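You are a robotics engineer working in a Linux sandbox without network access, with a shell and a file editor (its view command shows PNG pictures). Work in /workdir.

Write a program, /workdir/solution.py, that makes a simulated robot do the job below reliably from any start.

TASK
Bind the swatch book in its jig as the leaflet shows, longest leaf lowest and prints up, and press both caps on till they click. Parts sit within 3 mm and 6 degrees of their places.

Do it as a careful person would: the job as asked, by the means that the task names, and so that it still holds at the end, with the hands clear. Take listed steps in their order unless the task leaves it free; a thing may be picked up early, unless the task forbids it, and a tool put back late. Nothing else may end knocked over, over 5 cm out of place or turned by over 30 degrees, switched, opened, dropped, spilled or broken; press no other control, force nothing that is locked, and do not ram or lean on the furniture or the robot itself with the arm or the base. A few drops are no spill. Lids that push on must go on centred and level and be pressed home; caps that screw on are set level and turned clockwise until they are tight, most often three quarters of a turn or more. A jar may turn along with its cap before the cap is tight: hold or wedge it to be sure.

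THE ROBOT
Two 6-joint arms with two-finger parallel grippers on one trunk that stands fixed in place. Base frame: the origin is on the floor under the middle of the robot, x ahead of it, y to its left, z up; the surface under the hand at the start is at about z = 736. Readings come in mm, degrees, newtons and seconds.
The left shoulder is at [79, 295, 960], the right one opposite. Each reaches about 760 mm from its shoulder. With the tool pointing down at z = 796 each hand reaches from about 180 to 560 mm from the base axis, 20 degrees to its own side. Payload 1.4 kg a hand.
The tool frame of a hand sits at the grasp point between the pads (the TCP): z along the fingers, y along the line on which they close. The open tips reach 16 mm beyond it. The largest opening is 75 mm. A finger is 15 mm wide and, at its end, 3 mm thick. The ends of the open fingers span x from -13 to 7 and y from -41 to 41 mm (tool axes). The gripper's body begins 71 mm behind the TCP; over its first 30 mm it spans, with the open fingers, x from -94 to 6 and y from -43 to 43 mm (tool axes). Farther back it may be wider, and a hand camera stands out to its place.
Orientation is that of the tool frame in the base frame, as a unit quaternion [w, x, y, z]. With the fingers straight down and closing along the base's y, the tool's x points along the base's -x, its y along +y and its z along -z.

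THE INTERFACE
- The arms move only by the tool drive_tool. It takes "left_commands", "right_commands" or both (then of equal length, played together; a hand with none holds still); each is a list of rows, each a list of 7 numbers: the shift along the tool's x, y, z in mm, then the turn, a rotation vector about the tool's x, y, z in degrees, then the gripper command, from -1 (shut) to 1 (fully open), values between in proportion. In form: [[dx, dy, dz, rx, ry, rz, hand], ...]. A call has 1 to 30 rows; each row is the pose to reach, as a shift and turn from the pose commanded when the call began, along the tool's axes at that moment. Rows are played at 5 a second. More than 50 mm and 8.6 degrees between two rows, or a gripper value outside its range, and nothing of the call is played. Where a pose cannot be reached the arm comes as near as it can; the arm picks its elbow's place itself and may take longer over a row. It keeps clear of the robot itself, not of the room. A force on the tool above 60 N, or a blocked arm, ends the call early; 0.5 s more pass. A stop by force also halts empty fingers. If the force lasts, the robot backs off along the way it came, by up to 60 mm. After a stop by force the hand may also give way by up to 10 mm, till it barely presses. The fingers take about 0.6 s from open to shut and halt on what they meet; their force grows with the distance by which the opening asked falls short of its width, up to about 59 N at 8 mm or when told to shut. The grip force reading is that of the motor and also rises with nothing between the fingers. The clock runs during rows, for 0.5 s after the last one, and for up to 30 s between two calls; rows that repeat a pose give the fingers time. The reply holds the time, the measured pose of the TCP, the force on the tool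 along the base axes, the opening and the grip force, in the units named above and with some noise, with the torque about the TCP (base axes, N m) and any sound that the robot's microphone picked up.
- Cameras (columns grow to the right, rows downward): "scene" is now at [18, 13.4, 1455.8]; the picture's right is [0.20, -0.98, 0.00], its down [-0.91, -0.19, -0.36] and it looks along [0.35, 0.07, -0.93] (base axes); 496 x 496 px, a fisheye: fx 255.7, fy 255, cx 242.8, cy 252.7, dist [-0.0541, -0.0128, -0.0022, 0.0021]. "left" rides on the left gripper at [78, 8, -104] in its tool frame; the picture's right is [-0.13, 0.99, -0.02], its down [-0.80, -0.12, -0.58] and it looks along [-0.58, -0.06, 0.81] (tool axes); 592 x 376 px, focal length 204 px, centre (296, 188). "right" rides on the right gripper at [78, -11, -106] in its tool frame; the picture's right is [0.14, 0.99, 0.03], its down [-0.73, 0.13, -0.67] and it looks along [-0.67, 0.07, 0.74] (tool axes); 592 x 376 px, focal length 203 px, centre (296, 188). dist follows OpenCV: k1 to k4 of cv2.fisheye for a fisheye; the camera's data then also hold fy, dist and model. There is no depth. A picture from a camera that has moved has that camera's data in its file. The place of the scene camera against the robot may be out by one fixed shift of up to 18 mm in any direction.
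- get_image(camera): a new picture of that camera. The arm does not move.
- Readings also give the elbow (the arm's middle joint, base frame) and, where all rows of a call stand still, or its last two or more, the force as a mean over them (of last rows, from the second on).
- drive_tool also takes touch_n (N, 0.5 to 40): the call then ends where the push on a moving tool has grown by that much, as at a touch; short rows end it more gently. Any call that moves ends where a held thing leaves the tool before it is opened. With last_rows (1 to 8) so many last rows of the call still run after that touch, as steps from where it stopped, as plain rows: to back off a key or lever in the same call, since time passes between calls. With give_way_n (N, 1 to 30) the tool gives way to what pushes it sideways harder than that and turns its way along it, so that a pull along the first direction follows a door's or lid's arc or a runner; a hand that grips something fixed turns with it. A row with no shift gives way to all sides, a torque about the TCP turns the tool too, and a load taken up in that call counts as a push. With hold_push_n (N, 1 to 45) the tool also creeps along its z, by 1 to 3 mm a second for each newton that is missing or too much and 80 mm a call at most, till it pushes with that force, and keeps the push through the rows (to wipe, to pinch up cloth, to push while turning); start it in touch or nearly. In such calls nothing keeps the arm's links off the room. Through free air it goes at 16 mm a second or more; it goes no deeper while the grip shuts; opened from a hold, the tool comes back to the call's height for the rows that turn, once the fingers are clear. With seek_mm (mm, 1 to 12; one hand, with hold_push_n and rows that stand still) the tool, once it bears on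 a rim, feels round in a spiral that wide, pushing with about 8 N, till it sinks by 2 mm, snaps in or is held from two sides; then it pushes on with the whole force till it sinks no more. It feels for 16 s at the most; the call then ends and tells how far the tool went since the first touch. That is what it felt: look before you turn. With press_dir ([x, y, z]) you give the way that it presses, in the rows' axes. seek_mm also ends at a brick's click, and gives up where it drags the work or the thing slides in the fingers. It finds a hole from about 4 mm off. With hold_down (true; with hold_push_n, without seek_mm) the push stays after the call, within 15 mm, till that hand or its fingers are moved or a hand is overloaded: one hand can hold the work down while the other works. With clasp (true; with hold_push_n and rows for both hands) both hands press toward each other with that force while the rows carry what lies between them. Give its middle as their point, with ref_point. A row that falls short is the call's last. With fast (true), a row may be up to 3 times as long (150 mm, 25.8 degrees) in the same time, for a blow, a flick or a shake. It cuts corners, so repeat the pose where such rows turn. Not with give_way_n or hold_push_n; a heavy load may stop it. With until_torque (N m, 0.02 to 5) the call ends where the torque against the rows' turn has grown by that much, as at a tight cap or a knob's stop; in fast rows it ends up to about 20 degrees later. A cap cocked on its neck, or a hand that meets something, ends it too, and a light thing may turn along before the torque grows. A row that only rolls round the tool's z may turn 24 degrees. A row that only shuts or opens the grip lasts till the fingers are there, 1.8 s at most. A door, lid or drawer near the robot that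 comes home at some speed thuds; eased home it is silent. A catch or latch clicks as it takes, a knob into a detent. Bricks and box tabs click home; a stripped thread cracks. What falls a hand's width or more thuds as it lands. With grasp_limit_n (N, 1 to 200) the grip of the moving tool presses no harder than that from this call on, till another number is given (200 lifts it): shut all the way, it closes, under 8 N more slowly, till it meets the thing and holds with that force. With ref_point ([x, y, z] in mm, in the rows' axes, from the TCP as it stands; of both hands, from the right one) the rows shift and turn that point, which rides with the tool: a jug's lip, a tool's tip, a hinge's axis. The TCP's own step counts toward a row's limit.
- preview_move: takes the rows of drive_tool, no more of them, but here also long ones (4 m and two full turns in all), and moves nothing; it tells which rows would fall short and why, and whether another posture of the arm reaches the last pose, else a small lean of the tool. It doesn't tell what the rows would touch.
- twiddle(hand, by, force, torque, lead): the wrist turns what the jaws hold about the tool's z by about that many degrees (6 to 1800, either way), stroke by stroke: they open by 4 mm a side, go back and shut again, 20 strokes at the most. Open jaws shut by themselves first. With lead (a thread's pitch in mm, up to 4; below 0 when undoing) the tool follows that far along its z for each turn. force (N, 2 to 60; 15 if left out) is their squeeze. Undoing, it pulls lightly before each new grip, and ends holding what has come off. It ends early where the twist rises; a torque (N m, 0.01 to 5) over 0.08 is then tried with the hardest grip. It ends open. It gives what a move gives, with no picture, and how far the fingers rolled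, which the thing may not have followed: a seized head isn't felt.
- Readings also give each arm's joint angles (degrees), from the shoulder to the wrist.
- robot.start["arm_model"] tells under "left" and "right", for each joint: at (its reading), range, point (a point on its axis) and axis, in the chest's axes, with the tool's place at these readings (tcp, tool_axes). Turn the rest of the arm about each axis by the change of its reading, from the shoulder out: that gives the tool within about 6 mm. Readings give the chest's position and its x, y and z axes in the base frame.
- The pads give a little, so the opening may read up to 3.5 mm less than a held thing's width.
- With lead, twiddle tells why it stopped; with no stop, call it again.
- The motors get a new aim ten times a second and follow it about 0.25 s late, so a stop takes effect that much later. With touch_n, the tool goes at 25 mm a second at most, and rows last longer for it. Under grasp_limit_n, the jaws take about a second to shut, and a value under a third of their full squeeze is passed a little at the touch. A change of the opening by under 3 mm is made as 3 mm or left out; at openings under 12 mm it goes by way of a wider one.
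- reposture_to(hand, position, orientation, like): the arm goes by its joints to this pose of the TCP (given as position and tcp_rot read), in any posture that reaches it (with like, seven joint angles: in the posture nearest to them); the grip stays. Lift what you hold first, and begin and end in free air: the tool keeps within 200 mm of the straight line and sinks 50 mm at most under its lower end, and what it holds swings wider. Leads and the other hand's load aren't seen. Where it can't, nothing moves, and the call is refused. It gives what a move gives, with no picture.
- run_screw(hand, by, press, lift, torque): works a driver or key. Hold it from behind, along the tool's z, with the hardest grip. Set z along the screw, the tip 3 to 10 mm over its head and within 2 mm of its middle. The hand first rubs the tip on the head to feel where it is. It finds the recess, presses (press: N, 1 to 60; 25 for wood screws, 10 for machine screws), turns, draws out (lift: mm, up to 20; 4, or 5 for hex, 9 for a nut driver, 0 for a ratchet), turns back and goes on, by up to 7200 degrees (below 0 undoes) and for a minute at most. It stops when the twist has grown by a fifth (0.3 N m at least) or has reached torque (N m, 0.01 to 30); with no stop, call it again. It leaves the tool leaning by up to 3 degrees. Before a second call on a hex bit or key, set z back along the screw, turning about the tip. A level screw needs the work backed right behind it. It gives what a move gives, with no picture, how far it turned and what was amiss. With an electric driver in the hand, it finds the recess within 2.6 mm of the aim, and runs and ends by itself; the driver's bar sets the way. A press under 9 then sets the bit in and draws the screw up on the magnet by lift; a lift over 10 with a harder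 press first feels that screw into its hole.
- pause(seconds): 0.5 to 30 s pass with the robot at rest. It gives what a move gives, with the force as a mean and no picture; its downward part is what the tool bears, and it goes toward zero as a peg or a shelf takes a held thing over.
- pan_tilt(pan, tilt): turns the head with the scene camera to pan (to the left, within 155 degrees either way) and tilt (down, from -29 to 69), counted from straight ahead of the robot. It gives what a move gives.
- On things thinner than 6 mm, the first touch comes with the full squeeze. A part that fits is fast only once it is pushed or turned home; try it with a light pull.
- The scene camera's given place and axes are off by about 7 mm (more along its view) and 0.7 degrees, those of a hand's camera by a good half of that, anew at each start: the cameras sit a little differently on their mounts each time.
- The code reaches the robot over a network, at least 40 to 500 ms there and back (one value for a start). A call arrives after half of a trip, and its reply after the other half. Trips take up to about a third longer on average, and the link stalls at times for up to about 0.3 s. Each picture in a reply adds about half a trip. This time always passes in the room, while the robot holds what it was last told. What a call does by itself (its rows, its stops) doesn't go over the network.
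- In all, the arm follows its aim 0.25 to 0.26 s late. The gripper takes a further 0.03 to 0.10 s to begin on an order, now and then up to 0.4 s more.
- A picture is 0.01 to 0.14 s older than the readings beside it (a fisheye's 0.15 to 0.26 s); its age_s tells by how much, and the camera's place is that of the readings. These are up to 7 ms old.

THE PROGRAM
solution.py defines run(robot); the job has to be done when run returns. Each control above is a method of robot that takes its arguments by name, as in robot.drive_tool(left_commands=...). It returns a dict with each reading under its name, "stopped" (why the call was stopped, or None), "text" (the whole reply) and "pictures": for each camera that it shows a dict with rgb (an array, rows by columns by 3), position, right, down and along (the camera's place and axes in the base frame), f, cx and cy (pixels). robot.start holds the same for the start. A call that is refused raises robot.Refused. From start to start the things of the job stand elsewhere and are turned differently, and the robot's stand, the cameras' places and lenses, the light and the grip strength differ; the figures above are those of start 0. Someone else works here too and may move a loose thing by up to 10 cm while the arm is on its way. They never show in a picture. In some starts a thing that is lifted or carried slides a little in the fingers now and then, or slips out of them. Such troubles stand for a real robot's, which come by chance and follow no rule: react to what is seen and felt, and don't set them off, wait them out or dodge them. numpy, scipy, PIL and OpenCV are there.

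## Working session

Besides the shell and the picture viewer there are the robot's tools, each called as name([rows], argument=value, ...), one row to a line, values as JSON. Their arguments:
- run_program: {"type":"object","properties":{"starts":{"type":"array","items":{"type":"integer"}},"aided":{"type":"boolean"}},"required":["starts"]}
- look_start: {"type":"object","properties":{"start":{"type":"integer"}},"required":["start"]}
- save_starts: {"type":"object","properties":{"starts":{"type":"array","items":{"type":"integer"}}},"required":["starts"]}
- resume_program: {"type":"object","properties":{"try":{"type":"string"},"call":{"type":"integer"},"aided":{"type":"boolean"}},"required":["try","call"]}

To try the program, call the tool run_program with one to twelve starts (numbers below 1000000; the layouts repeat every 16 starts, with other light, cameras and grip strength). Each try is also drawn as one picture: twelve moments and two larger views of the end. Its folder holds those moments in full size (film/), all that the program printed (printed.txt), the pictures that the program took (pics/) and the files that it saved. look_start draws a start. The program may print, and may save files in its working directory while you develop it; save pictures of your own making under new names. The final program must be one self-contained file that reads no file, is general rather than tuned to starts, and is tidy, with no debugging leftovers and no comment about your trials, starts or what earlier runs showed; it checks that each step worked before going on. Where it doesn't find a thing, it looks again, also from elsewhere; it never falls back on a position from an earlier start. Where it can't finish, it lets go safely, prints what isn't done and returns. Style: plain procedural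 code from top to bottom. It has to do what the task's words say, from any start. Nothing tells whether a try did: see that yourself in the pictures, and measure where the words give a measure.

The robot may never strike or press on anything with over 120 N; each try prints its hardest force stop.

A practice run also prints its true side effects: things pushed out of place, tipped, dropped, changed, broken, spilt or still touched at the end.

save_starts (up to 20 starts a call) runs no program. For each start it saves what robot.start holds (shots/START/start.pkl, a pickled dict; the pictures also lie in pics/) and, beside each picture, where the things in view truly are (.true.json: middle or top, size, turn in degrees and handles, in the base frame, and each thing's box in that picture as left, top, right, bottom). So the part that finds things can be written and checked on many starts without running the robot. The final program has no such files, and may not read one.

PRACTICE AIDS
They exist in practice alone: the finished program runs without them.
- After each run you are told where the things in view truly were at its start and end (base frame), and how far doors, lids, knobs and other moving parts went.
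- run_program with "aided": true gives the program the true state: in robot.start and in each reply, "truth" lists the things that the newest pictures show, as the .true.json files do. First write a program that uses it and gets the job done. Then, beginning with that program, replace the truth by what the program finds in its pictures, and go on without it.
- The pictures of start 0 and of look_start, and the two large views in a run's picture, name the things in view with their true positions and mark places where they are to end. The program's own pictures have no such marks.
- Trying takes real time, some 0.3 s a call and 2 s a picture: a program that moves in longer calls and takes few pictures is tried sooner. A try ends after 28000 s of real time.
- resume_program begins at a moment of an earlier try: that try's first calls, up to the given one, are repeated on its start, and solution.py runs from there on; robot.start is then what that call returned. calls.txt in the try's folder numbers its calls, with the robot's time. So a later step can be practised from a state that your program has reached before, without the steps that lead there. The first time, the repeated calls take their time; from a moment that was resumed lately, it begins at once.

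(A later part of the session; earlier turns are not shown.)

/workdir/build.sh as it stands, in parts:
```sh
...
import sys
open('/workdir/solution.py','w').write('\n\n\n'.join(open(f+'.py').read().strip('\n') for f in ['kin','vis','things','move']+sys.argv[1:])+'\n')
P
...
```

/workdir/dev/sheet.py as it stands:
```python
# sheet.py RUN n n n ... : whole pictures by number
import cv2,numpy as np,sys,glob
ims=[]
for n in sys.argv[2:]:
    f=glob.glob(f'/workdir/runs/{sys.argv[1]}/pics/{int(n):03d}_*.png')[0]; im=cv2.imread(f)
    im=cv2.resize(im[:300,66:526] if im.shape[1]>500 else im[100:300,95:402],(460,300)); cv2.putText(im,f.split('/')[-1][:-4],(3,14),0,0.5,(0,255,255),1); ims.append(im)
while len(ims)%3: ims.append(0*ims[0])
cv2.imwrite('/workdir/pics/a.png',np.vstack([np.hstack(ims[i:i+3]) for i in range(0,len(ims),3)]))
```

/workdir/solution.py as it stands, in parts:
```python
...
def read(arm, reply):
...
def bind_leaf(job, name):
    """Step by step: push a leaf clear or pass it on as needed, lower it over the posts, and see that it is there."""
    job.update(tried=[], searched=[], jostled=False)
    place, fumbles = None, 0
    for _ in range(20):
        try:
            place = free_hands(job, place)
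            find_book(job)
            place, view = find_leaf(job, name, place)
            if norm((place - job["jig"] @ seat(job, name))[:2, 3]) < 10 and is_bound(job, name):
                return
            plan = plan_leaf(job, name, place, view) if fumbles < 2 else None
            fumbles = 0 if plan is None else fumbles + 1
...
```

```bash
cd /workdir && cat dev/move.py
```

```text
# ---------------------------------------------------------------- moving and looking

TIP = 15.7  # the fingertips' reach beyond the TCP
TIP_CORNERS = np.array([(-10, 0, TIP), (7, 0, TIP)])
EMPTY = 8.0  # shut fingers that are closer than this hold nothing
# Per joint: how far friction keeps it behind its command (going down, going up), the run-up from which it comes to
# rest repeatably, its range, and its stiffness in N mm a radian.
TRAIL = np.array([[-0.4, -1.8, -0.7, -0.75, -0.8, -0.75], [0.4, 1.35, 0.8, 0.6, 0.85, 0.75]])
RUN_UP = np.array([0.7, 0.9, 0.7, -1.7, 1.7, 1.0])
RANGE = np.array([[-140, -85, 10, -87.5, -87.5, -117.5], [140, 110, 165, 87.5, 87.5, 117.5]])
STIFFNESS = np.array([80, 76, 76, 11, 10, 10]) * 1000.0
SWING = 330.0  # this close to its base, a hand swings clear of what stands at the back of the table
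NEAR = 280.0  # nearer than this, a rising or turning hand may meet the robot's body


class Setback(Exception):
    """A step did not work."""


def listen(arm, reply):
    """A cap snaps as it goes home, and pops if it comes loose again."""
    arm["heard"] += re.findall(r"\b(click|snap|pop)\b", reply["text"])


def read(arm, reply):
    hand, side = arm["hand"], SIDE[arm["hand"]]
    swing, lift, _, elbow, pitch, lean, roll = reply[hand + "_joint angles"]
    q = np.array([-side * swing, lift, elbow, pitch, side * (90 - lean), -side * roll])
    q += np.linalg.pinv(slopes(arm, q)[:3]) @ (reply[hand + "_position"] - forward(arm, q)[:3, 3])
    arm.update(joints=q, posture=reply[hand + "_joint angles"], width=reply[hand + "_grip_width"],
               force=reply[hand + "_wrist_force"])
    listen(arm, reply)


def new_arm(robot, hand, heard):
    arm = arm_links(robot.start["arm_model"][hand], robot.start["chest position"])
    arm.update(robot=robot, hand=hand, error=np.zeros(6), kick=np.full((2, 6), 1.25), opening=OPEN, held=None,
               parked=False, adrift=False, hitches=[], heard=heard)
    read(arm, robot.start)
    mount = inv(tool(arm)) @ camera_pose(robot.start["pictures"][hand])
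    arm.update(aim=arm["joints"], given_mount=mount, mount=mount, lens=robot.start["pictures"][hand])
    return arm


def tool(arm):
    return forward(arm, arm["joints"] + arm["error"])


def reaches(arm, T, margin=2):
    return joints_for(arm, T, arm["error"])[1] > margin


def strain(arm, T):
    """The cost of working at a pose: with its elbow nearly straight the arm is hard to steer."""
    return max(0, 62 - joints_for(arm, T, arm["error"])[0][2]) ** 2 / 60


def raised(T, height):
    return pose((0, 0, height)) @ T


def tool_at(place, heading, pitch=0, roll=0):
    """The tool with its fingertips at a place and its camera toward heading; pitch brings the camera overhead."""
    return pose(place, (0, 0, heading)) @ pose(turn=(180 + roll, 0, 0)) @ pose(turn=(0, pitch, 0)) @ pose((0, 0, -TIP))


def heel(T):
    """How far a fingertip's lower corner lies below its middle."""
    return put(T, (0, 0, TIP))[2] - put(T, TIP_CORNERS)[:, 2].min()


def bearing(arm, point):
    return np.degrees(np.arctan2(*(point - arm["base"])[1::-1]))


def leaned(arm, T, pivot, lean):
    """T tipped about a pivot toward the arm, which lets the arm reach farther."""
    return pose(pivot, put(pose(turn=(0, 0, bearing(arm, pivot))), (0, -lean, 0))) @ pose(-pivot) @ T


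def commands(arm, rows):
    steps = [inv(forward(arm, arm["aim"])) @ forward(arm, q) for q in rows]
    grip = 2 * arm["opening"] / OPEN - 1
    return {arm["hand"] + "_commands": [np.r_[step[:3, 3], turn_of(step), grip].tolist() for step in steps]}


def unhindered(arm, T):
    """Whether the arm keeps clear of the robot's own body at a pose and above it, with a little to spare."""
    def clear(height):
        row = joints_for(arm, pose((*(14 * inward / norm(inward)), height)) @ T, arm["error"])[0]
        text = arm["robot"].preview_move(**commands(arm, [row]))["text"]
        return "no clear posture" not in text or "other arm" in text

    if any(norm((T - other)[:2, 3]) < 25 and norm(turn_of(inv(T) @ other)) < 12 for other in arm["hitches"]):
        return False
    x, y = abs(arm["base"][:2])
    inward = [x, np.clip(T[1, 3], -y, y)] - T[:2, 3]
    return T[0, 3] > 340 or all(clear(height) for height in (-8, 48, 20))


def regain_aim(arm):
    """Rows count from the commanded pose. After a call that ended early, command a known one."""
    T = forward(arm, arm["aim"])
    quaternion = np.roll(Rotation.from_matrix(T[:3, :3]).as_quat(), 1)
    try:
        read(arm, arm["robot"].reposture_to(hand=arm["hand"], position=T[:3, 3].tolist(),
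                                            orientation=quaternion.tolist(), like=list(arm["posture"])))
        arm["adrift"] = False
    except arm["robot"].Refused as refusal:
        print(f"{arm['hand']} arm: {refusal}")


def play(arm, aims, hold=0, **options):
    """Command the joints through these angles, in as many rows as that takes."""
    rows = [arm["aim"]]
    for aim in np.clip(np.reshape(aims, (-1, 6)), *RANGE):
        step = inv(forward(arm, rows[-1])) @ forward(arm, aim)
        count = max(norm(step[:3, 3]) / 42, norm(turn_of(step)) / 7.5, abs(aim - rows[-1]).max() / 7.5)
        rows += list(np.linspace(rows[-1], aim, int(count) + 2)[1:])
    rows = rows[1:] + rows[-1:] * hold
    while rows:
        reply = arm["robot"].drive_tool(**commands(arm, rows[:30]), **options)
        read(arm, reply)
        arm.update(aim=rows[:30][-1], parked=False)
        if reply["stopped"] or "out of reach" in reply["text"]:
            arm.update(aim=arm["joints"], adrift=True, hitches=arm["hitches"] + [tool(arm)] * ("body" in reply["text"]))
            raise Setback(reply["stopped"] or "the arm fell short")
        if arm["held"] is not None and arm["width"] < EMPTY:
            raise Setback("it slipped out of the fingers")
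        rows = rows[30:]


def follow(arm, poses, hold=0):
    """Bring the tool through these poses, each joint commanded ahead by as much as it trails."""
    last, lead, aims = arm["joints"], arm["aim"] - arm["joints"], []
    for T in poses:
        q = joints_for(arm, T, arm["error"])[0]
        last, lead = q, np.clip(lead + 12 * (q - last), *TRAIL)
        aims.append(q + lead)
    play(arm, aims, hold)


def between(A, B, part):
    T = A @ pose(turn=part * turn_of(inv(A) @ B))
    T[:3, 3] += part * (B - A)[:3, 3]
    return T


def eased(count):
    return (1 - np.cos(np.linspace(0, np.pi, int(count) + 5)[1:])) / 2


def line(A, B):
    return [between(A, B, part) for part in eased(max(norm((B - A)[:3, 3]) / 15, norm(turn_of(inv(A) @ B)) / 4))]


def lines(poses):
    return [X for A, B in zip(poses, poses[1:]) if norm(A - B) > 1 for X in line(A, B)]


def move(arm, T):
    follow(arm, line(tool(arm), T), 3)


def settle(arm, T):
    """Come down to a pose with every joint taking its run-up."""
    follow(arm, line(tool(arm), forward(arm, joints_for(arm, T)[0] - RUN_UP)), 1)
    move(arm, T)


def swung(arm, T, height):
    """The tool pose T raised by a turn of the shoulder alone."""
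    q = joints_for(arm, T)[0]
    q[1] += height / slopes(arm, q)[2, 1]
    return forward(arm, q)


def point_of(arm):
    """What the hand aims with: the thing it holds, or else its fingertips."""
    return pose((0, 0, TIP)) if arm["held"] is None else arm["held"]


def above(arm, T):
    return ((tool(arm) - T) @ point_of(arm))[2, 3]


def tap_wrist(arm, T, rest, slack):
    """Tap the wrist joints, which stick when moved slowly, till the shoulder alone can bring the tool to T.

    Returns the number of taps."""
    goal = T @ point_of(arm)
    for taps in range(8):
        q, now = arm["joints"], tool(arm) @ point_of(arm)
        J = slopes(arm, q + arm["error"], point_of(arm))[[0, 1, 2, 5]]
        need = np.linalg.solve(J[:, [1, 3, 4, 5]], np.r_[(goal - now)[:3, 3], turn_of(goal @ inv(now))[2]])
        need = np.r_[0, 0, 0, need[1:]]
        if norm(J @ need) < slack + 0.04 * taps:
            break
        need = np.clip(need, -0.6, 0.6) * (abs(need) * np.linalg.norm(J, axis=0) > slack / 2)
        rest, side = np.r_[rest[:3], (q + TRAIL.mean(0))[3:]], ((need > 0).astype(int), range(6))
        play(arm, [rest, rest + np.sign(need) * arm["kick"][side] + 2 * need, rest], 1)
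        TAPS.append((SPY[0].n, arm["hand"], q, need, np.sign(need) * arm["kick"][side] + 2 * need, rest, arm["joints"]))  #D
        shortfall = np.sign(need) * np.clip(need + q - arm["joints"], -0.3, 0.3)
        arm["kick"][side] = np.clip(arm["kick"][side] + 0.7 * shortfall, 0.7, 1.9)
    return taps


def take_aim(arm, T, see, slack, rounds=3):
    """Look and tap in turns. see(T) tells by the hand's camera where the tool pose T lies.

    Returns that pose, and whether the aim is steady."""
    rest = arm["joints"] + TRAIL.mean(0)
    for _ in range(rounds):
        T = see(T)
        off = six(inv(T @ point_of(arm)) @ tool(arm) @ point_of(arm))  #D
        taps = tap_wrist(arm, T, rest, slack)
        say(' hover', off, 'taps', taps, 'elbow', int(arm['joints'][2]))  #D
        if taps <= 1:
            break
    return T, taps <= 4


def line_up(arm, T, see, height, slack):
    """Hover this high over the tool pose T, from where the shoulder alone brings the tool to it. Returns T as seen."""
    for _ in range(3):
        settle(arm, swung(arm, T, height))
        T, steady = take_aim(arm, T, see, slack)
        if steady and abs(above(arm, T) - height) < 5:
            break
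    return T


def dip(arm, T, depth):
    """Lower the tool by the shoulder to the height of T, and from there straight down.

    The straighter the elbow, the more of that way is lost in the shoulder's friction."""
    fall = above(arm, T) + np.clip((100 - arm["joints"][2]) / 27, -0.7, 2)
    way = [swung(arm, tool(arm), -fall * part) for part in (0.05, 0.1, 0.3, 0.55, 0.8, 1)]
    follow(arm, way + [raised(way[-1], -z) for z in np.linspace(0, depth, int(depth / 2.5) + 2)[1:]], 3)


def way_out(arm, T, height, near):
    """Poses that lead from T up to a height, and to where the hand is free to turn or to swing round the arm's base.

    It is drawn in for that, but not past x = near."""
    rise, out = max(0, height - T[2, 3]), (T[:3, 3] - arm["base"]) * [1, 1, 0]
    spare = min(T[0, 3] - NEAR, put(T, -arm["tool"])[0] + 75 - NEAR) - 30 * min(2, len(arm["hitches"]))
    top = pose((np.clip(-spare, 0, 0.6 * rise), 0, rise)) @ T
    if spare < 0:
        return [T, top, pose((-spare * (T[2, 3] < height + 110), 0, rise)) @ T]
    spare = np.clip(T[0, 3] - near, 0, spare)
    return [T, top, pose(-out * np.clip(1 - SWING / norm(out), 0, spare / out[0])) @ top]


def arc(arm, A, B):
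    """Poses that lead from A round the arm's base to B. A held thing stays level."""
    slants = [inv(pose(X[:3, 3] * [1, 1, 0], (0, 0, heading_of(X)))) @ X for X in (A, B)]
    start, end = (joints_for(arm, X)[0] for X in (A, B))
    poses = []
    for part in eased(abs(end - start).max() / 4):
        X = forward(arm, start + part * (end - start))
        poses.append(pose(X[:3, 3] * [1, 1, 0], (0, 0, heading_of(X))) @ between(*slants, part))
    return poses


def travel(arm, T, height, near=NEAR):
    """Go to a pose by way of a height, with the arm drawn in if that leads far round its base or beyond its reach."""
    if arm["adrift"]:
        follow(arm, lines(way_out(arm, tool(arm), height + 40, near)), 3)
        regain_aim(arm)
    stays_out = abs(bearing(arm, T[:3, 3]) - bearing(arm, tool(arm)[:3, 3])) < 8
    for limit in np.inf if stays_out else near, near, near - 40, near - 80, NEAR:
        before, after = way_out(arm, tool(arm), height, limit), way_out(arm, T, height, limit)[::-1]
        across = arc(arm, before[-1], after[0])
        if all(reaches(arm, X, 0) for X in (before[-1], *across, after[0])):
            break
    follow(arm, lines(before) + across + lines(after), 3)
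    lag = arm["aim"] - arm["joints"]
    if arm["adrift"] or abs(lag - np.clip(lag, *TRAIL)).max() > 1:
        say('REGAIN', arm['hand'], arm['adrift'], lag)  #D
        regain_aim(arm)


def grip_to(arm, opening, **options):
    arm["opening"] = min(opening, OPEN)
    play(arm, [arm["aim"]], 1 if opening else 4, **options)


def balanced(view, table):
    view["clear"] = np.pad(view["clear"][2:-2, 2:-2], 2)
    view["colour"] = (view["rgb"] / table_colour(view, table)).astype(np.float32)
    view["wood"] = soft(view, "wood")
    return view


def look(job, arm):
    reply = job["robot"].get_image(camera=arm["hand"])
    view = dict(reply["pictures"][arm["hand"]])
    listen(arm, reply)
    arm["joints"] = joints_for(arm, camera_pose(view) @ inv(arm["given_mount"]))[0]
    view.update(joints=arm["joints"], pose=tool(arm) @ arm["mount"],
                clear=beside_gripper(view, arm["mount"], arm["width"]))
    return balanced(view, job["table"])


def park(job, arm):
    """Put an arm aside, commanded to just where it rests, as a stop of the other arm would leave it."""
    if not arm["parked"]:
        side = SIDE[arm["hand"]]
        travel(arm, tool_at((200, 500 * side, job["table"] + 200), 180 + 55 * side), job["table"] + 120)
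        play(arm, [arm["joints"]])
        arm["parked"] = True


def go(job, arm, T):
    """Travel clear of the things on the table, with the other arm out of the way.

    What is held keeps about as far in from the table's edge as the jig, so that it can't fall to the floor."""
    for other in job["arms"]:
        if other is not arm:
            park(job, other)
    travel(arm, T, job["table"] + 85, NEAR if arm["held"] is None else job["jig"][0, 3] - 40)


def look_down(job, arm, point, heading, height, back=35, pitch=15):
    """A view of a point past the open fingers, from the pose in reach that is most like the one asked for."""
    choices = itertools.product(range(-12, 61, 3), range(-180, 180, 10))
    for lean, turn in sorted(choices, key=lambda c: 4 * abs(c[0]) + abs(c[1])):
        T = leaned(arm, pose(point, (0, 0, heading + turn)) @ tool_at((-back, 0, height), 0, pitch), point, lean)
        if reaches(arm, T, 3) and unhindered(arm, T):
            arm["opening"] = OPEN
            go(job, arm, T)
            view = look(job, arm)
            view["tinted"] = soft(view, "tinted")
            return view
    raise Setback("out of reach")


def survey(job):
    """The whole table as the head's camera sees it."""
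    for arm in job["arms"]:
        park(job, arm)
    view = dict(job["robot"].get_image(camera="scene")["pictures"]["scene"])
    view.update(pose=job["head_error"] @ camera_pose(view), clear=np.ones(view["rgb"].shape[:2], np.float32))
    if job["leaflet"] is not None:
        hide(view["clear"], pixels(view, put(inv(view["pose"]), job["leaflet"])))
    return balanced(view, job["table"])
```

```bash
cd /workdir && ls runs/079_start5018/pics | grep png | tr '\n' ' '; cat dev/hand.py
```

```text
000_left.png 000_right.png 000_scene.png 010_scene.png 015_right.png 018_right.png 021_right.png 024_right.png 033_left.png 036_left.png 039_left.png 042_left.png 045_left.png 047_left.png 054_scene.png 058_left.png 062_left.png 066_left.png 068_left.png 073_left.png 076_left.png 080_left.png 084_left.png 089_left.png 093_left.png 096_left.png 100_left.png 103_left.png 1056_right.png 1060_right.png 106_left.png 1084_right.png 108_left.png 110_left.png 115_left.png 121_scene.png 1284_right.png 1287_right.png 128_right.png 1299_right.png 1587_right.png 1590_right.png 256_scene.png 266_right.png 270_right.png 272_right.png 275_right.png 278_right.png 281_right.png 284_right.png 287_right.png 293_right.png 536_right.png 539_right.png 551_right.png 781_right.png 784_right.png 796_right.png # ---------------------------------------------------------------- taking, setting down and leading onto the posts

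HOVER = 7.0  # a thing is lined up this far above the posts' tips
FRONT, FLANK = 170.0, 480.0  # beyond these, ahead or to the side, a thing is clear of the robot's stand
GIVE = 0.85  # the opening reads this much less than a held thing's width


def cheapest(ways):
    return sorted(ways, key=lambda way: way[0])


def first(count, ways):
    return list(itertools.islice(ways, count))


def doubt(job, point, reach):
    """What speaks against a thing lying at a point: that it is out of reach, or has been looked at in vain."""
    beyond = norm((point - nearest_arm(job, point)["base"])[:2]) - reach
    return max(0, beyond) / 100 + 0.15 * sum(norm((point - other)[:2]) < 35 for other in job["searched"])


def bare_spots(job, corners, headings):
    """(cost, pose) of places on the table close beside the jig where a thing with this outline can be put down."""
    view, half = survey(job), np.array([340, 200])
    x, y = np.meshgrid(*[np.arange(-h, h, 2.0) for h in half])
    uv, seen = plane_pixels(view, *put(job["jig"], np.dstack([x, y, 0 * x - BOARD_THICK])).transpose(2, 0, 1))
    bare = cv2.medianBlur((seen * (sample(likeness(view, "clutter"), uv) < 0.7)).astype(np.uint8), 3)
    room = 2 * cv2.distanceTransform(np.pad(bare[1:-1, 1:-1], 1), cv2.DIST_L2, 5)
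    x, y = np.meshgrid(*np.linspace(corners.min(0)[:2], corners.max(0)[:2], 40).T)
    body, spots = np.dstack([x, y, 0 * x]), []
    for along, side, heading in itertools.product(range(-200, 201, 20), (1, -1), headings):
        row = []
        for out in range(80, 161, 4):
            T = pose((along, side * out, -BOARD_THICK), (0, 0, heading)) @ pose(-corners[:4].mean(0))
            margin = sample(room, (put(T, body)[..., :2] + half) / 2, cv2.INTER_LINEAR).min()
            behind = side * inv(job["jig"])[1, 3] < 0
            if margin > 4:
                row.append((25 / min(margin, 25) + abs(along) / 100 + out / 100 + 2 * behind, job["jig"] @ T))
        spots += cheapest(row)[:1]
    say('spots', len(spots))  #D
    return cheapest(spots)


def works_at(arm, T, margin=2):
    """Whether the hand gets to a pose and just above it, with its camera looking past the robot's stand."""
    x, y, _ = put(T, arm["mount"][:3, 3])
    return (x > FRONT or abs(y) > FLANK) and reaches(arm, T, margin) and reaches(arm, raised(T, 25))


def shunned(job, T):
    """Extra cost for a grip like one that has been tried in vain."""
    return 4 * sum(norm((T - other)[:3, 3]) < 8 and norm(turn_of(inv(T) @ other)) < 25 for other in job["tried"])


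def at_posts(job, points):
    """Extra cost for coming near a post, or the cap on it."""
    gaps = put(inv(job["jig"] @ job["book"]), points).reshape(-1, 1, 3) - job["size"] * PAIR
    return 3 * max(0, 15 - np.linalg.norm(gaps[..., :2], axis=2).min())


def occupied(job, view, T, xs, ys):
    """Extra cost for the jig or other things on a grid of points about T."""
    x, y = np.meshgrid(xs, ys)
    points = put(levelled(T), np.dstack([x, y, 0 * x]))
    uv, seen = plane_pixels(view, *points.transpose(2, 0, 1))
    over_jig = (abs(put(inv(job["jig"]), points)[..., :2]) < (BOARD_X, BOARD_Y)).all(2)
    return 60 * np.maximum(over_jig, np.where(seen, sample(view["tinted"], uv), 0.1)).mean() + at_posts(job, points)


def crowding(job, view, T, half):
    """Extra cost for what lies under the open fingers and their sloping backs, round a thing of this half width."""
    along, across = np.arange(-16 - 60 * max(0, T[2, 0]), 10), np.outer((1, -1), half + np.arange(5, 16))
    return occupied(job, view, T @ pose((0, 0, TIP)), along, across)


def best_reach(job, choices, place):
    """The best arm and choice out of (cost, tool pose in the frame of place, ...)."""
    ways = cheapest((cost + strain(arm, place @ T) + shunned(job, place @ T), arm, T, more) for arm in job["arms"]
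                    for cost, T, *more in choices if works_at(arm, raised(place @ T, -8), 4))
    for _, arm, T, more in ways:
        if unhindered(arm, place @ T):
            job["tried"].append(place @ T)
            return arm, T, *more
    raise Setback("out of reach")


def close_in(arm, T, see, slack, floor, extra=0.5):
    """Bring the open fingers down onto a grip, aiming extra below it.

    What the thing lies on may stop them as far above the grip as floor."""
    for _ in range(7):
        T = line_up(arm, T, see, 13, 1.0)
        dip(arm, raised(T, -extra), 0)
        T = see(T)
        off, high = inv(T) @ tool(arm), above(arm, T)
        say(' high', high, six(off), floor, extra)  #D
        highest = max(slack + 0.4, floor + min(extra, 3) if extra > 1.4 else 0)
        if -slack < high < highest and (abs(off[:2, 3]) < (4, 3.5)).all():
            return T
        if extra > 3 and high > slack:
            break
        extra += np.clip(0.5 * high, -1.5, 1.5)
    raise Setback("the fingers did not get into place")


def shove(job, arm, T, see, shift):
    """Bring the shut fingers down to the tool pose T, and push what lies before them by shift."""
    grip_to(arm, 0)
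    go(job, arm, raised(T, 45))
    T = line_up(arm, see(T), see, 22, 2.5)
    dip(arm, T, 0)
    say('shove', six(inv(see(T)) @ tool(arm)), arm['force'], shift)  #D
    follow(arm, line(T, pose(shift) @ T), 3)
    say('shoved', look(job, arm)['n'], arm['force'], six(inv(pose(shift) @ T) @ tool(arm)))  #D
    move(arm, pose(40 * UP - shift / 6) @ tool(arm))


def pinch(arm, width, force):
    """Shut the fingers on a thing of about this width. Returns its measured width."""
    grip_to(arm, 0, grasp_limit_n=force)
    say('width', arm['width'], width)  #D
    if abs(arm["width"] + GIVE - width) > 3:
        raise Setback("the grip missed")
    return arm["width"] + GIVE


def lift(arm, held):
    """Raise what the fingers grip, which has the pose held in the tool frame."""
    arm.update(held=held, origin=tool(arm) @ held)
    move(arm, raised(tool(arm), 30))


def let_go(arm, room=13):
    arm["held"] = None
    grip_to(arm, arm["width"] + room)
    move(arm, raised(tool(arm), 45))


def put_down(job, arm, spot):
    go(job, arm, raised(spot @ inv(arm["held"]), 10))
    move(arm, raised(spot @ inv(arm["held"]), -1))
    let_go(arm)


def free_hands(job, place):
    """After a setback, put back what is still held, unless it is on the posts.

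    Returns where to look for the thing that was taken at place."""
    for arm in job["arms"]:
        held, arm["held"] = arm["held"], None
        if held is not None:
            grip_to(arm, 0)
            if arm["width"] > EMPTY and arm["origin"] is not None:
                arm["held"] = held
                place = arm["origin"]
                put_down(job, arm, place)
            else:
                place = levelled(tool(arm) @ held)
                place[2, 3] = job["table"] + 15
        if not arm["opening"]:
            let_go(arm)
    return place


def straddle(job, top, depth):
    """Set open fingers on both sides of the book, this deep below a pose in the jig's frame. Returns their arm."""
    def see(_):
        see_jig(job, arm, look(job, arm))
        return arm["jig"] @ top @ grip

    def see_level(_):
        T = see(None)
        say(' stack', above(arm, T))  #D
        return raised(T, above(arm, T))

    grips = [tool_at((0, 0, 0), turn, pitch) for turn in (0, 180) for pitch in range(-30, 31, 5)]
    arm, grip = best_reach(job, [(heel(grip), raised(grip, heel(grip))) for grip in grips], job["jig"] @ top)
    grip_to(arm, OPEN)
    visit_jig(job, arm, raised(job["jig"] @ top @ grip, 30))
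    dip(arm, line_up(arm, arm["jig"] @ top @ grip, see, HOVER + THICK, 1.0), depth)
    short = depth + above(arm, see(None))
    say(' short', short)  #D
    if short > 1.5:
        move(arm, raised(tool(arm), -short))
    take_aim(arm, None, see_level, 0.8)
    return arm


def centre_cover(job):
    """Slide a back cover that juts out over the jig's rim back toward the middle, where the fences still bear it."""
    for _ in range(3):
        middle = pose((-job["size"] * POST_X, 0, job["size"] * COVER_THICK))
        (x, y, z), due = job["book"][:3, 3], job["size"] * POST_X
        if x < due + 6 and abs(y) < 8.5:
            return
        goal = pose((min(x, due + 2), np.clip(y, -3, 3), z), UP * np.clip(heading_of(job["book"]), -1, 1))
        try:
            arm = straddle(job, job["book"] @ middle, 6.5)
            pinch(arm, 2 * COVER_Y * job["size"], 15)
            move(arm, raised(arm["jig"] @ goal @ inv(arm["jig"] @ job["book"]) @ tool(arm), 3))
        except Setback as setback:
            say('SETBACK', setback)  #D
            print(f"back cover: {setback}")
        free_hands(job, None)
        find_posts(job)


def lead_on(job, arm, entry, see_held):
    """Start the held thing onto the posts. entry is its pose at their tips, counted from midway between these."""
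    def goal(shift):
        return arm["jig"] @ tips(job) @ entry @ pose(shift) @ inv(arm["held"])

    def see(_):
        see_jig(job, arm, see_held())
        return goal((x, y, 0))

    arm["jig"] = job["jig"]
    go(job, arm, goal((-20, 0, HOVER + 9)))
    for misses, (x, y) in enumerate([(0, 0), (0, 0), (-1.2, 0), (1.2, 0), (0, 1.2), (0, -1.2), (-2.4, 0), (2.4, 0)]):
        seen = see_tips(job, see_jig(job, arm, see_held()), 16 if misses > 1 else 8, anchored=misses > 0)
        if misses > 1 and not seen:
            break
        job["jostled"] = True
        dip(arm, line_up(arm, goal((x, y, 0)), see, HOVER, 0.45), 7)
        off = (tool(arm) - see(None)) @ arm["held"]
        say(' entered', six(inv(goal((0, 0, 0)) @ arm["held"]) @ tool(arm) @ arm["held"]))  #D
        if -5.5 < off[2, 3] < -0.5:
            move(arm, raised(tool(arm), -9 - off[2, 3]))
            off = (tool(arm) - see(None)) @ arm["held"]
            say(' entered', six(inv(goal((0, 0, 0)) @ arm["held"]) @ tool(arm) @ arm["held"]), 'again')  #D
        if off[2, 3] < -4 and norm(off[:2, 3]) < 1 - off[2, 3] / 2:
            arm["origin"] = None
            return
        move(arm, raised(tool(arm), 25))
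        move(arm, goal((-20, 0, HOVER + 9)))
    raise Setback("it did not go over the posts")
```

```bash
cd /workdir && python3 dev/sheet.py 079_start5018 121 128 256 266 270 278 287 293 551 796 1084 1299
```

```text
(no output)
```

View /workdir/pics/a.png

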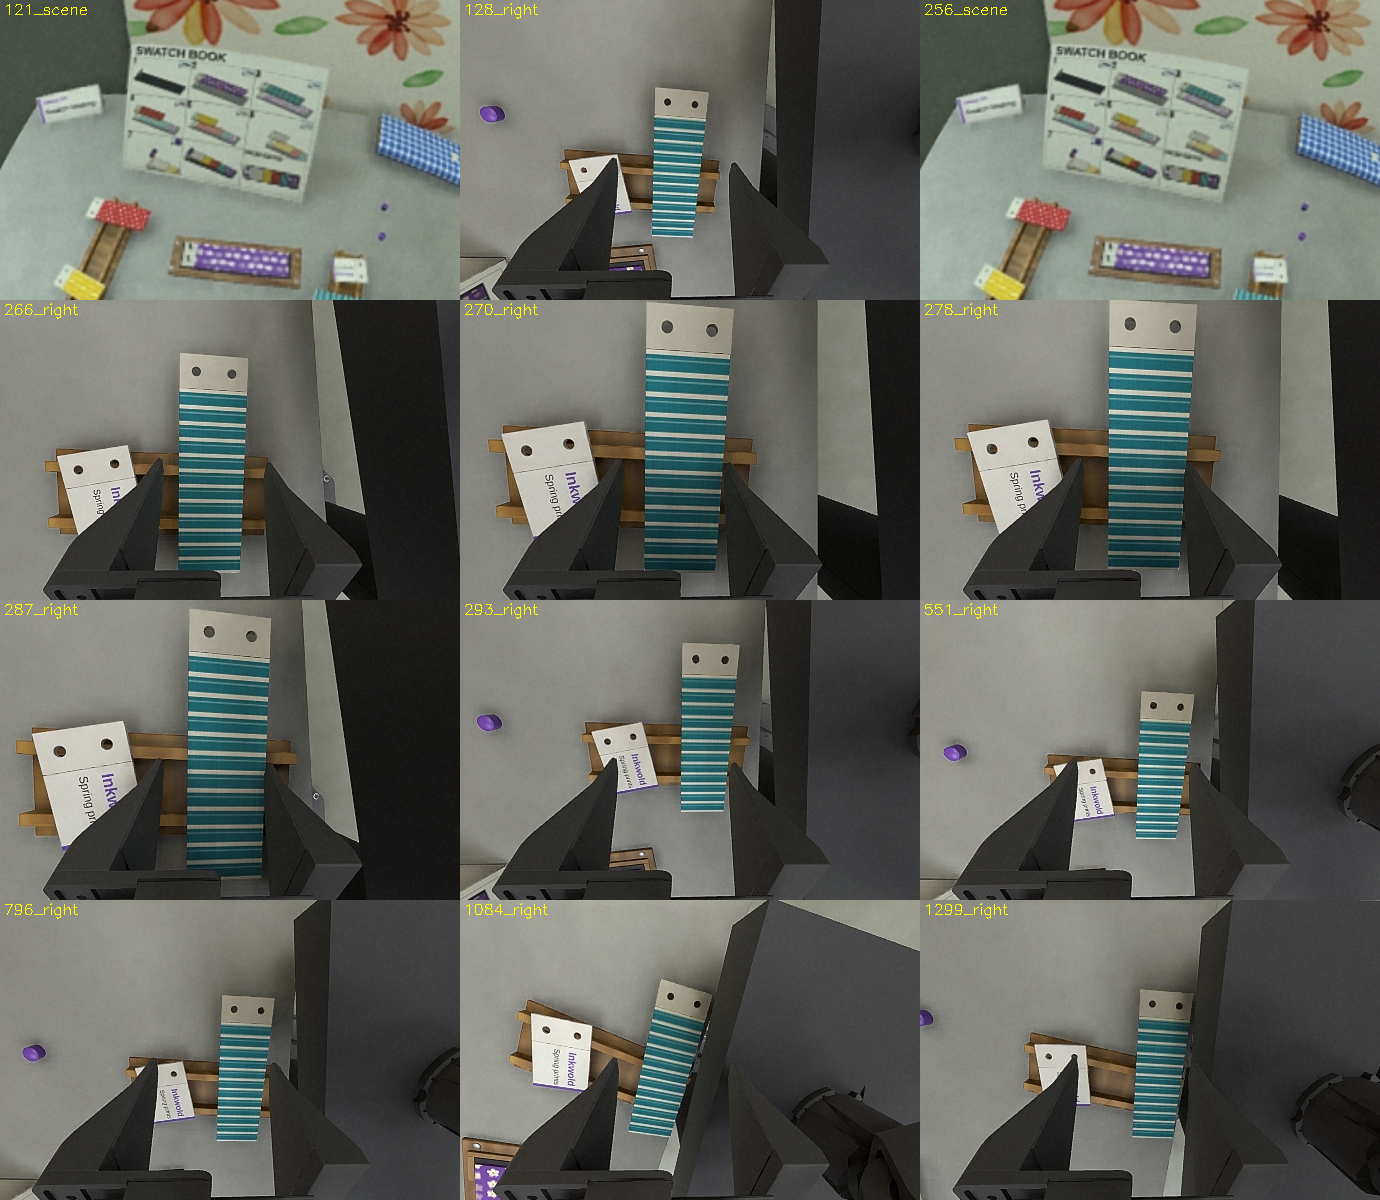

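```bash
cd /workdir && cat dev/dbg.py; cat build.sh p.sh; cat dev/job.py; ./build.sh setup hand leaves caps job dbg && sed -i 's/    for _ in range(20):\n        try:/XX/' solution.py && python3 - <<'E'
s=open('/workdir/solution.py').read()
old='''    place, fumbles = None, 0
    for _ in range(20):'''
print(s.count(old))
s=s.replace(old,'''    place, fumbles = None, 0
    for _ in range(5):''')
open('/workdir/solution.py','w').write(s)
E
```

```text
import pickle
np.set_printoptions(precision=2, suppress=True, linewidth=170)
LOG=[]; TAPS=[]; TRUTH={}; SPY=[]
def say(*a):
    t=' '.join('%.3g'%x if isinstance(x,(float,np.floating)) and abs(x)<100 else str(np.round(x,1) if isinstance(x,(float,np.floating)) else x) for x in a); print('#%d'%SPY[0].n,t)
    if LOG: LOG[-1].setdefault('said',[]).append(t)
def six(D): return np.r_[D[:3,3],turn_of(D)].round(1)
class Spy:
    def __init__(s,robot): s.r=robot; s.start=robot.start; s.Refused=robot.Refused; s.n=0; s.note(robot.start); SPY.append(s)
    def note(s,r):
        for t in r.get('truth',[]): TRUTH[t['name'].replace(' swatch','') if t['name']!='post cap' else ('cap',*t['centre'][:2])]=t
    def __getattr__(s,k):
        def f(**kw):
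            r=getattr(s.r,k)(**kw); s.n+=1; s.note(r); s.last=r
            ex=[l for l in r['text'].split('\n') if not l.startswith(('time','left_','right_','chest','head pan','left joints allow','right joints allow','stops so far'))]
            if ex and (k not in('get_image','preview_move') or 'heard' in r['text']): say('REPLY',ex)
            return r
        return f
def shrink(v):
    return {k:(cv2.imencode('.png',x)[1] if k=='rgb' and x.ndim==3 else x) for k,x in v.items() if k not in('colour','clear','wood','tinted')}
def keep(v):
    LOG.append(v)
    if len(LOG)>20: LOG[-20]=shrink(LOG[-20])
_look=look; _survey=survey; JOB=[]
def look(job,arm):
    v=_look(job,arm); v.update(hand=arm['hand'],mount=arm['mount'],width=arm['width'],table=job['table'],n=SPY[0].n,truth=SPY[0].last.get('truth')); keep(v); return v
def survey(job):
    JOB[:]=[job]; v=_survey(job); v.update(hand='scene',table=job['table'],n=SPY[0].n,truth=SPY[0].last.get('truth')); keep(v); return v
CKPT={}
def checkpoint(job,key):
    j={k:v for k,v in job.items() if k!='robot'}; j['arms']=[{k:({x:y for x,y in v.items() if x!='rgb'} if k=='lens' else v) for k,v in a.items() if k!='robot'} for a in job['arms']]
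    CKPT[key]=pickle.dumps(j); say('CHECKPOINT',key)
_run=run
def run(robot):
    try: _run(Spy(robot))
    except Exception:
        import traceback; print(traceback.format_exc()[-900:])
    finally:
        job={k:v for k,v in JOB[0].items() if k not in('robot','scene')}; job['arms']=[{k:v for k,v in a.items() if k!='robot'} for a in job['arms']]
        log=[shrink(v) for v in LOG]
        pickle.dump(dict(log=log,truth=TRUTH,job=job,ckpt=CKPT,taps=TAPS),open('log.pkl','wb')); print(' '*3000)
#!/bin/bash
cd /workdir/dev; python3 - "$@" <<'P'
import sys
open('/workdir/solution.py','w').write('\n\n\n'.join(open(f+'.py').read().strip('\n') for f in ['kin','vis','things','move']+sys.argv[1:])+'\n')
P
python3 -m py_compile /workdir/solution.py
#!/bin/bash
# p.sh run [grep pattern]
for d in runs/$1; do echo "== $d"; grep -E "${2:-.}" $d/printed.txt | sed -E 's/ +/ /g; s/\[ /[/g; s/\. / /g; s/\.\]/]/g; s/ \]/]/g' | grep -v '^ $' | cut -c1-${3:-170}; done
# ---------------------------------------------------------------- the job


def stand_clear(job):
    """Let go of whatever is held and take both hands away."""
    for _ in range(3):
        try:
            free_hands(job, None)
            for arm in job["arms"]:
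                park(job, arm)
            return
        except (Setback, job["robot"].Refused) as trouble:
            print(f"while standing clear: {trouble}")


def run(robot):
    job = {"robot": robot, "table": 740.0, "head_error": np.eye(4), "leaflet": None, "widths": [], "heard": [],
           "tried": [], "searched": [], "leaves": 0, "bare": [0, 1], "tumble": 0, "jostled": False}
    job["arms"] = [new_arm(robot, hand, job["heard"]) for hand in HANDS]
    try:
        calibrate(job, find_jig(job))
        find_posts(job)
        centre_cover(job)
        for name in LEAVES:
            checkpoint(job, name)  #D
            bind_leaf(job, name)
        checkpoint(job, "square")  #D
        square_stack(job)
        for which in 0, 1:
            checkpoint(job, which)  #D
            cap_post(job, which)
        print("The book is bound, and both caps have clicked.")
        if not square_stack(job):
            print("Not done: the leaves do not lie square.")
        next(views_of_posts(job))  #D
    except Exception as trouble:  # whatever it was, the hands still have to let go
        undone = list(LEAVES)[job["leaves"]:] + ["a cap"] * len(job["bare"])
        print(f"Stopped: {trouble}. Not in place: {', '.join(undone)}.")
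    stand_clear(job)
    survey(job)  #D
1
```

run_program(starts=[5018], aided=true)

```text
start 5018: the program ran to its end; ended at 1432 s after 673 calls; force stops 0; side effects: none; picture: runs/080_start5018/film.png
truly, at the start (base frame, mm): floral swatch leaf middle [404.0, 260.0, 763.0], turned -105.0 degrees; striped swatch leaf middle [267.0, -261.0, 760.0], turned 75.0 degrees; spotted swatch leaf middle [489.0, 237.0, 763.0], turned -105.0 degrees; zigzag swatch leaf middle [315.0, 298.0, 763.0], turned -115.0 degrees; title cover middle [357.0, -260.0, 760.0], turned 86.0 degrees; post cap middle [446.0, -360.0, 747.0], turned -155.0 degrees; post cap middle [528.0, -385.0, 747.0], turned 172.0 degrees; short leaf rest middle [312.0, -248.0, 749.0], turned -106.0 degrees; back cover middle [386.0, -25.0, 763.0], turned -96.0 degrees; long leaf rest middle [404.0, 260.0, 750.0], turned -105.0 degrees; leaflet middle [683.0, 15.0, 878.0], turned -104.0 degrees
truly, at the end (base frame, mm): floral swatch leaf middle [384.0, -22.0, 753.0], turned -97.0 degrees; striped swatch leaf middle [386.0, -5.0, 757.0], turned -97.0 degrees; spotted swatch leaf middle [389.0, 12.0, 761.0], turned -96.0 degrees; zigzag swatch leaf middle [390.0, 30.0, 765.0], turned -97.0 degrees; title cover middle [392.0, 48.0, 769.0], turned -97.0 degrees; post cap middle [382.0, 73.0, 778.0], turned 163.0 degrees; post cap middle [410.0, 70.0, 778.0], turned -147.0 degrees; short leaf rest middle [297.0, -257.0, 749.0], turned -104.0 degrees; long leaf rest middle [412.0, 258.0, 750.0], turned -105.0 degrees
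```

```bash
cd /workdir && ls dev | tr '\n' ' '; ls *.sh; grep -l "ckpt" dev/*.py *.sh; ./p.sh '080_start5018' . 150 | sed -n 25,75p
```

```text
bak10 bak11 bak12 bak13 bak14 bak9 body.npy body.py cal_err.py cal_fing.py cal_jig.py cal_jig2.py cal_jig3.py cal_kin.py caps.py capstat.py col.py collect1.py dbg.py drag1.py drop.py drop1.py drop2.py drops.py ed.py errors.pkl exp2.py exp3.py exp4.py exp5.py exp6.py exp7.py exp8.py exp_base.py far.py final_066.py final_071.py final_073.py final_076.py final_079.py hand.py hist.py job.py job_resume.py job_x.py kin.py lay.py layouts.pkl leaves.py lib0.py lint.py mounts.pkl move.py off.py pics.py raw.py reach.py rect.py scenes.pkl score.py setup.py sheet.py show.py sol_run023.txt st.py t_dip.py t_hov.py t_insp.py t_jig.py t_jig2.py t_leaf.py t_post0.py t_scene.py t_skew.py t_step.py t_tip.py t_tips2.py t_tips3.py t_title.py t_title0.py t_x.py things.py things_old.py tools.py vis.py vis0.py vt.py build.sh
final.sh
p.sh
resume.sh
dev/dbg.py
resume.sh
#63 high -2 [0.7 -1 2.2 0.4 0.2 0.4] 2.44 0.5
#66 hover [2.6 6 -11.3 -1.7 0.6 -0.2] taps 0 elbow 113
#68 high -0.861 [-0.3 -0.8 0.9 0.1 0.3 0.1] 2.44 -0.5
#69 width 53.3 54.1
#71 held [-0.2 0.5 0.9 0.1 -0.2 0.5]
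#74 tips [95.92 -0.53] 0.825 False
#77 hover [-2.6 -3 8.2 -1.3 0.3 -0] taps 0 elbow 64
#79 entered [0.2 0.8 -7.6 -0.1 -0.7 -0.2]
#81 down 0.653
#81 hover [-0.4 -0.1 0 0.1 0.1 -0.3] taps 0 elbow 66
#84 REGAIN left False [-0.32 1.99 -1.9 1.2 -1.01 -0.65]
#86 bound floral leaf 0.82 [-0.4 0.4 0.8 0.5 -0.1 -0] 1
#86 tips [95.15 -0.29] 0.776 True
#86 CHECKPOINT striped leaf
#91 scene striped leaf [(1.41, array([250., -337])), (1.11, array([297., -153])), (0.88, array([237., -361])), (0.81, array([302., -128])), (0.65, arr
#97 found striped leaf 1 [244.6 -338.6 762.7 -1.5 -0.8 -105.2]
#221 spots 78
#231 take right [-82.5 0 10.1 177.3 0 31.3] 0.941 [245 -337 763 -1.5 -0.7 -105.1]
#234 hover [-3.7 -6.2 -11.1 2.1 -2.2 0.9] taps 0 elbow 129
#236 high 2.07 [-1.3 -1.2 -2.7 0.2 -0.1 0.3] 4.12 0.5
#240 hover [-2 -6 -13.6 2.7 -4.1 1] taps 1 elbow 131
#242 high 1.72 [-1.7 -2.2 -2.5 -0.2 0.1 0.6] 4.12 1.54
#243 width 53.2 54.1
#245 held [3.2 0.1 -2 0.1 0.4 0.2]
#256 found striped leaf 0.976 [235.1 1.6 744.6 1.3 -0.8 97.9]
#277 take left [-44.1 0 13.8 178.5 0 23.5] 0.914 [234.9 -0.6 749.5 0.5 -0.1 97.3]
#283 hover [-4.9 0.4 -15.1 -0.9 -1.8 -0] taps 3 elbow 61
#285 hover [-2.2 1.8 -16 -1.4 -1.4 -0.6] taps 1 elbow 61
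#287 high 0.833 [0.7 -0.7 -0.6 -1 0.7 -0.4] 0.5 2.5
#288 width 53.2 54.1
#290 held [-1.7 0.2 -0.6 0 0.4 0.2]
#293 tips [95.15 -0.09] 0.841 False
#301 hover [-2.1 -3.9 8.1 -1.2 0.7 -0.5] taps 5 elbow 56
#302 hover [-2.2 -2.6 8.1 -1.4 0.8 0.2] taps 0 elbow 56
#304 entered [-0.3 -0.3 -6 -0.9 0.2 0.2]
#306 down 7.95
#308 hover [1.4 0 -0 -0.3 0.1 0.7] taps 2 elbow 57
#309 down 7.63
#309 hover [1.1 0.4 -0 -7.1 7.3 0.1] taps 0 elbow 57
#313 bound striped leaf 0.867 [0.8 0.2 2.6 -0.5 0.8 -0.5] 1
#313 tips [96.15 0.34] 0.805 True
#313 CHECKPOINT spotted leaf
#318 scene spotted leaf [(1.3, array([515., 291])), (1.07, array([472., 142])), (0.81, array([516., 318])), (0.76, array([427., 177])), (0.72, array([
#320 REGAIN left False [0.44 1.65 -1.71 0.86 -0.96 0.73]
#322 found spotted leaf 0.891 [509.5 294.6 765.6 1.1 -1.3 75]
#325 take left [-42.7 0 10.9 179.3 0 15.7] 0.889 [508.9 293.2 765.4 0.7 -1.1 75]
#329 hover [3.3 5.3 -12.6 -1.8 0.4 -0.4] taps 1 elbow 84
#331 high 1.6 [-0.1 0.1 -1.6 -0.1 -0.1 -0.1] 2.44 0.5
#332 width 53.3 54.1
#334 held [0 0.2 -1.1 0 -0.4 0.2]
#337 tips [96.35 0.34] 0.721 False
```

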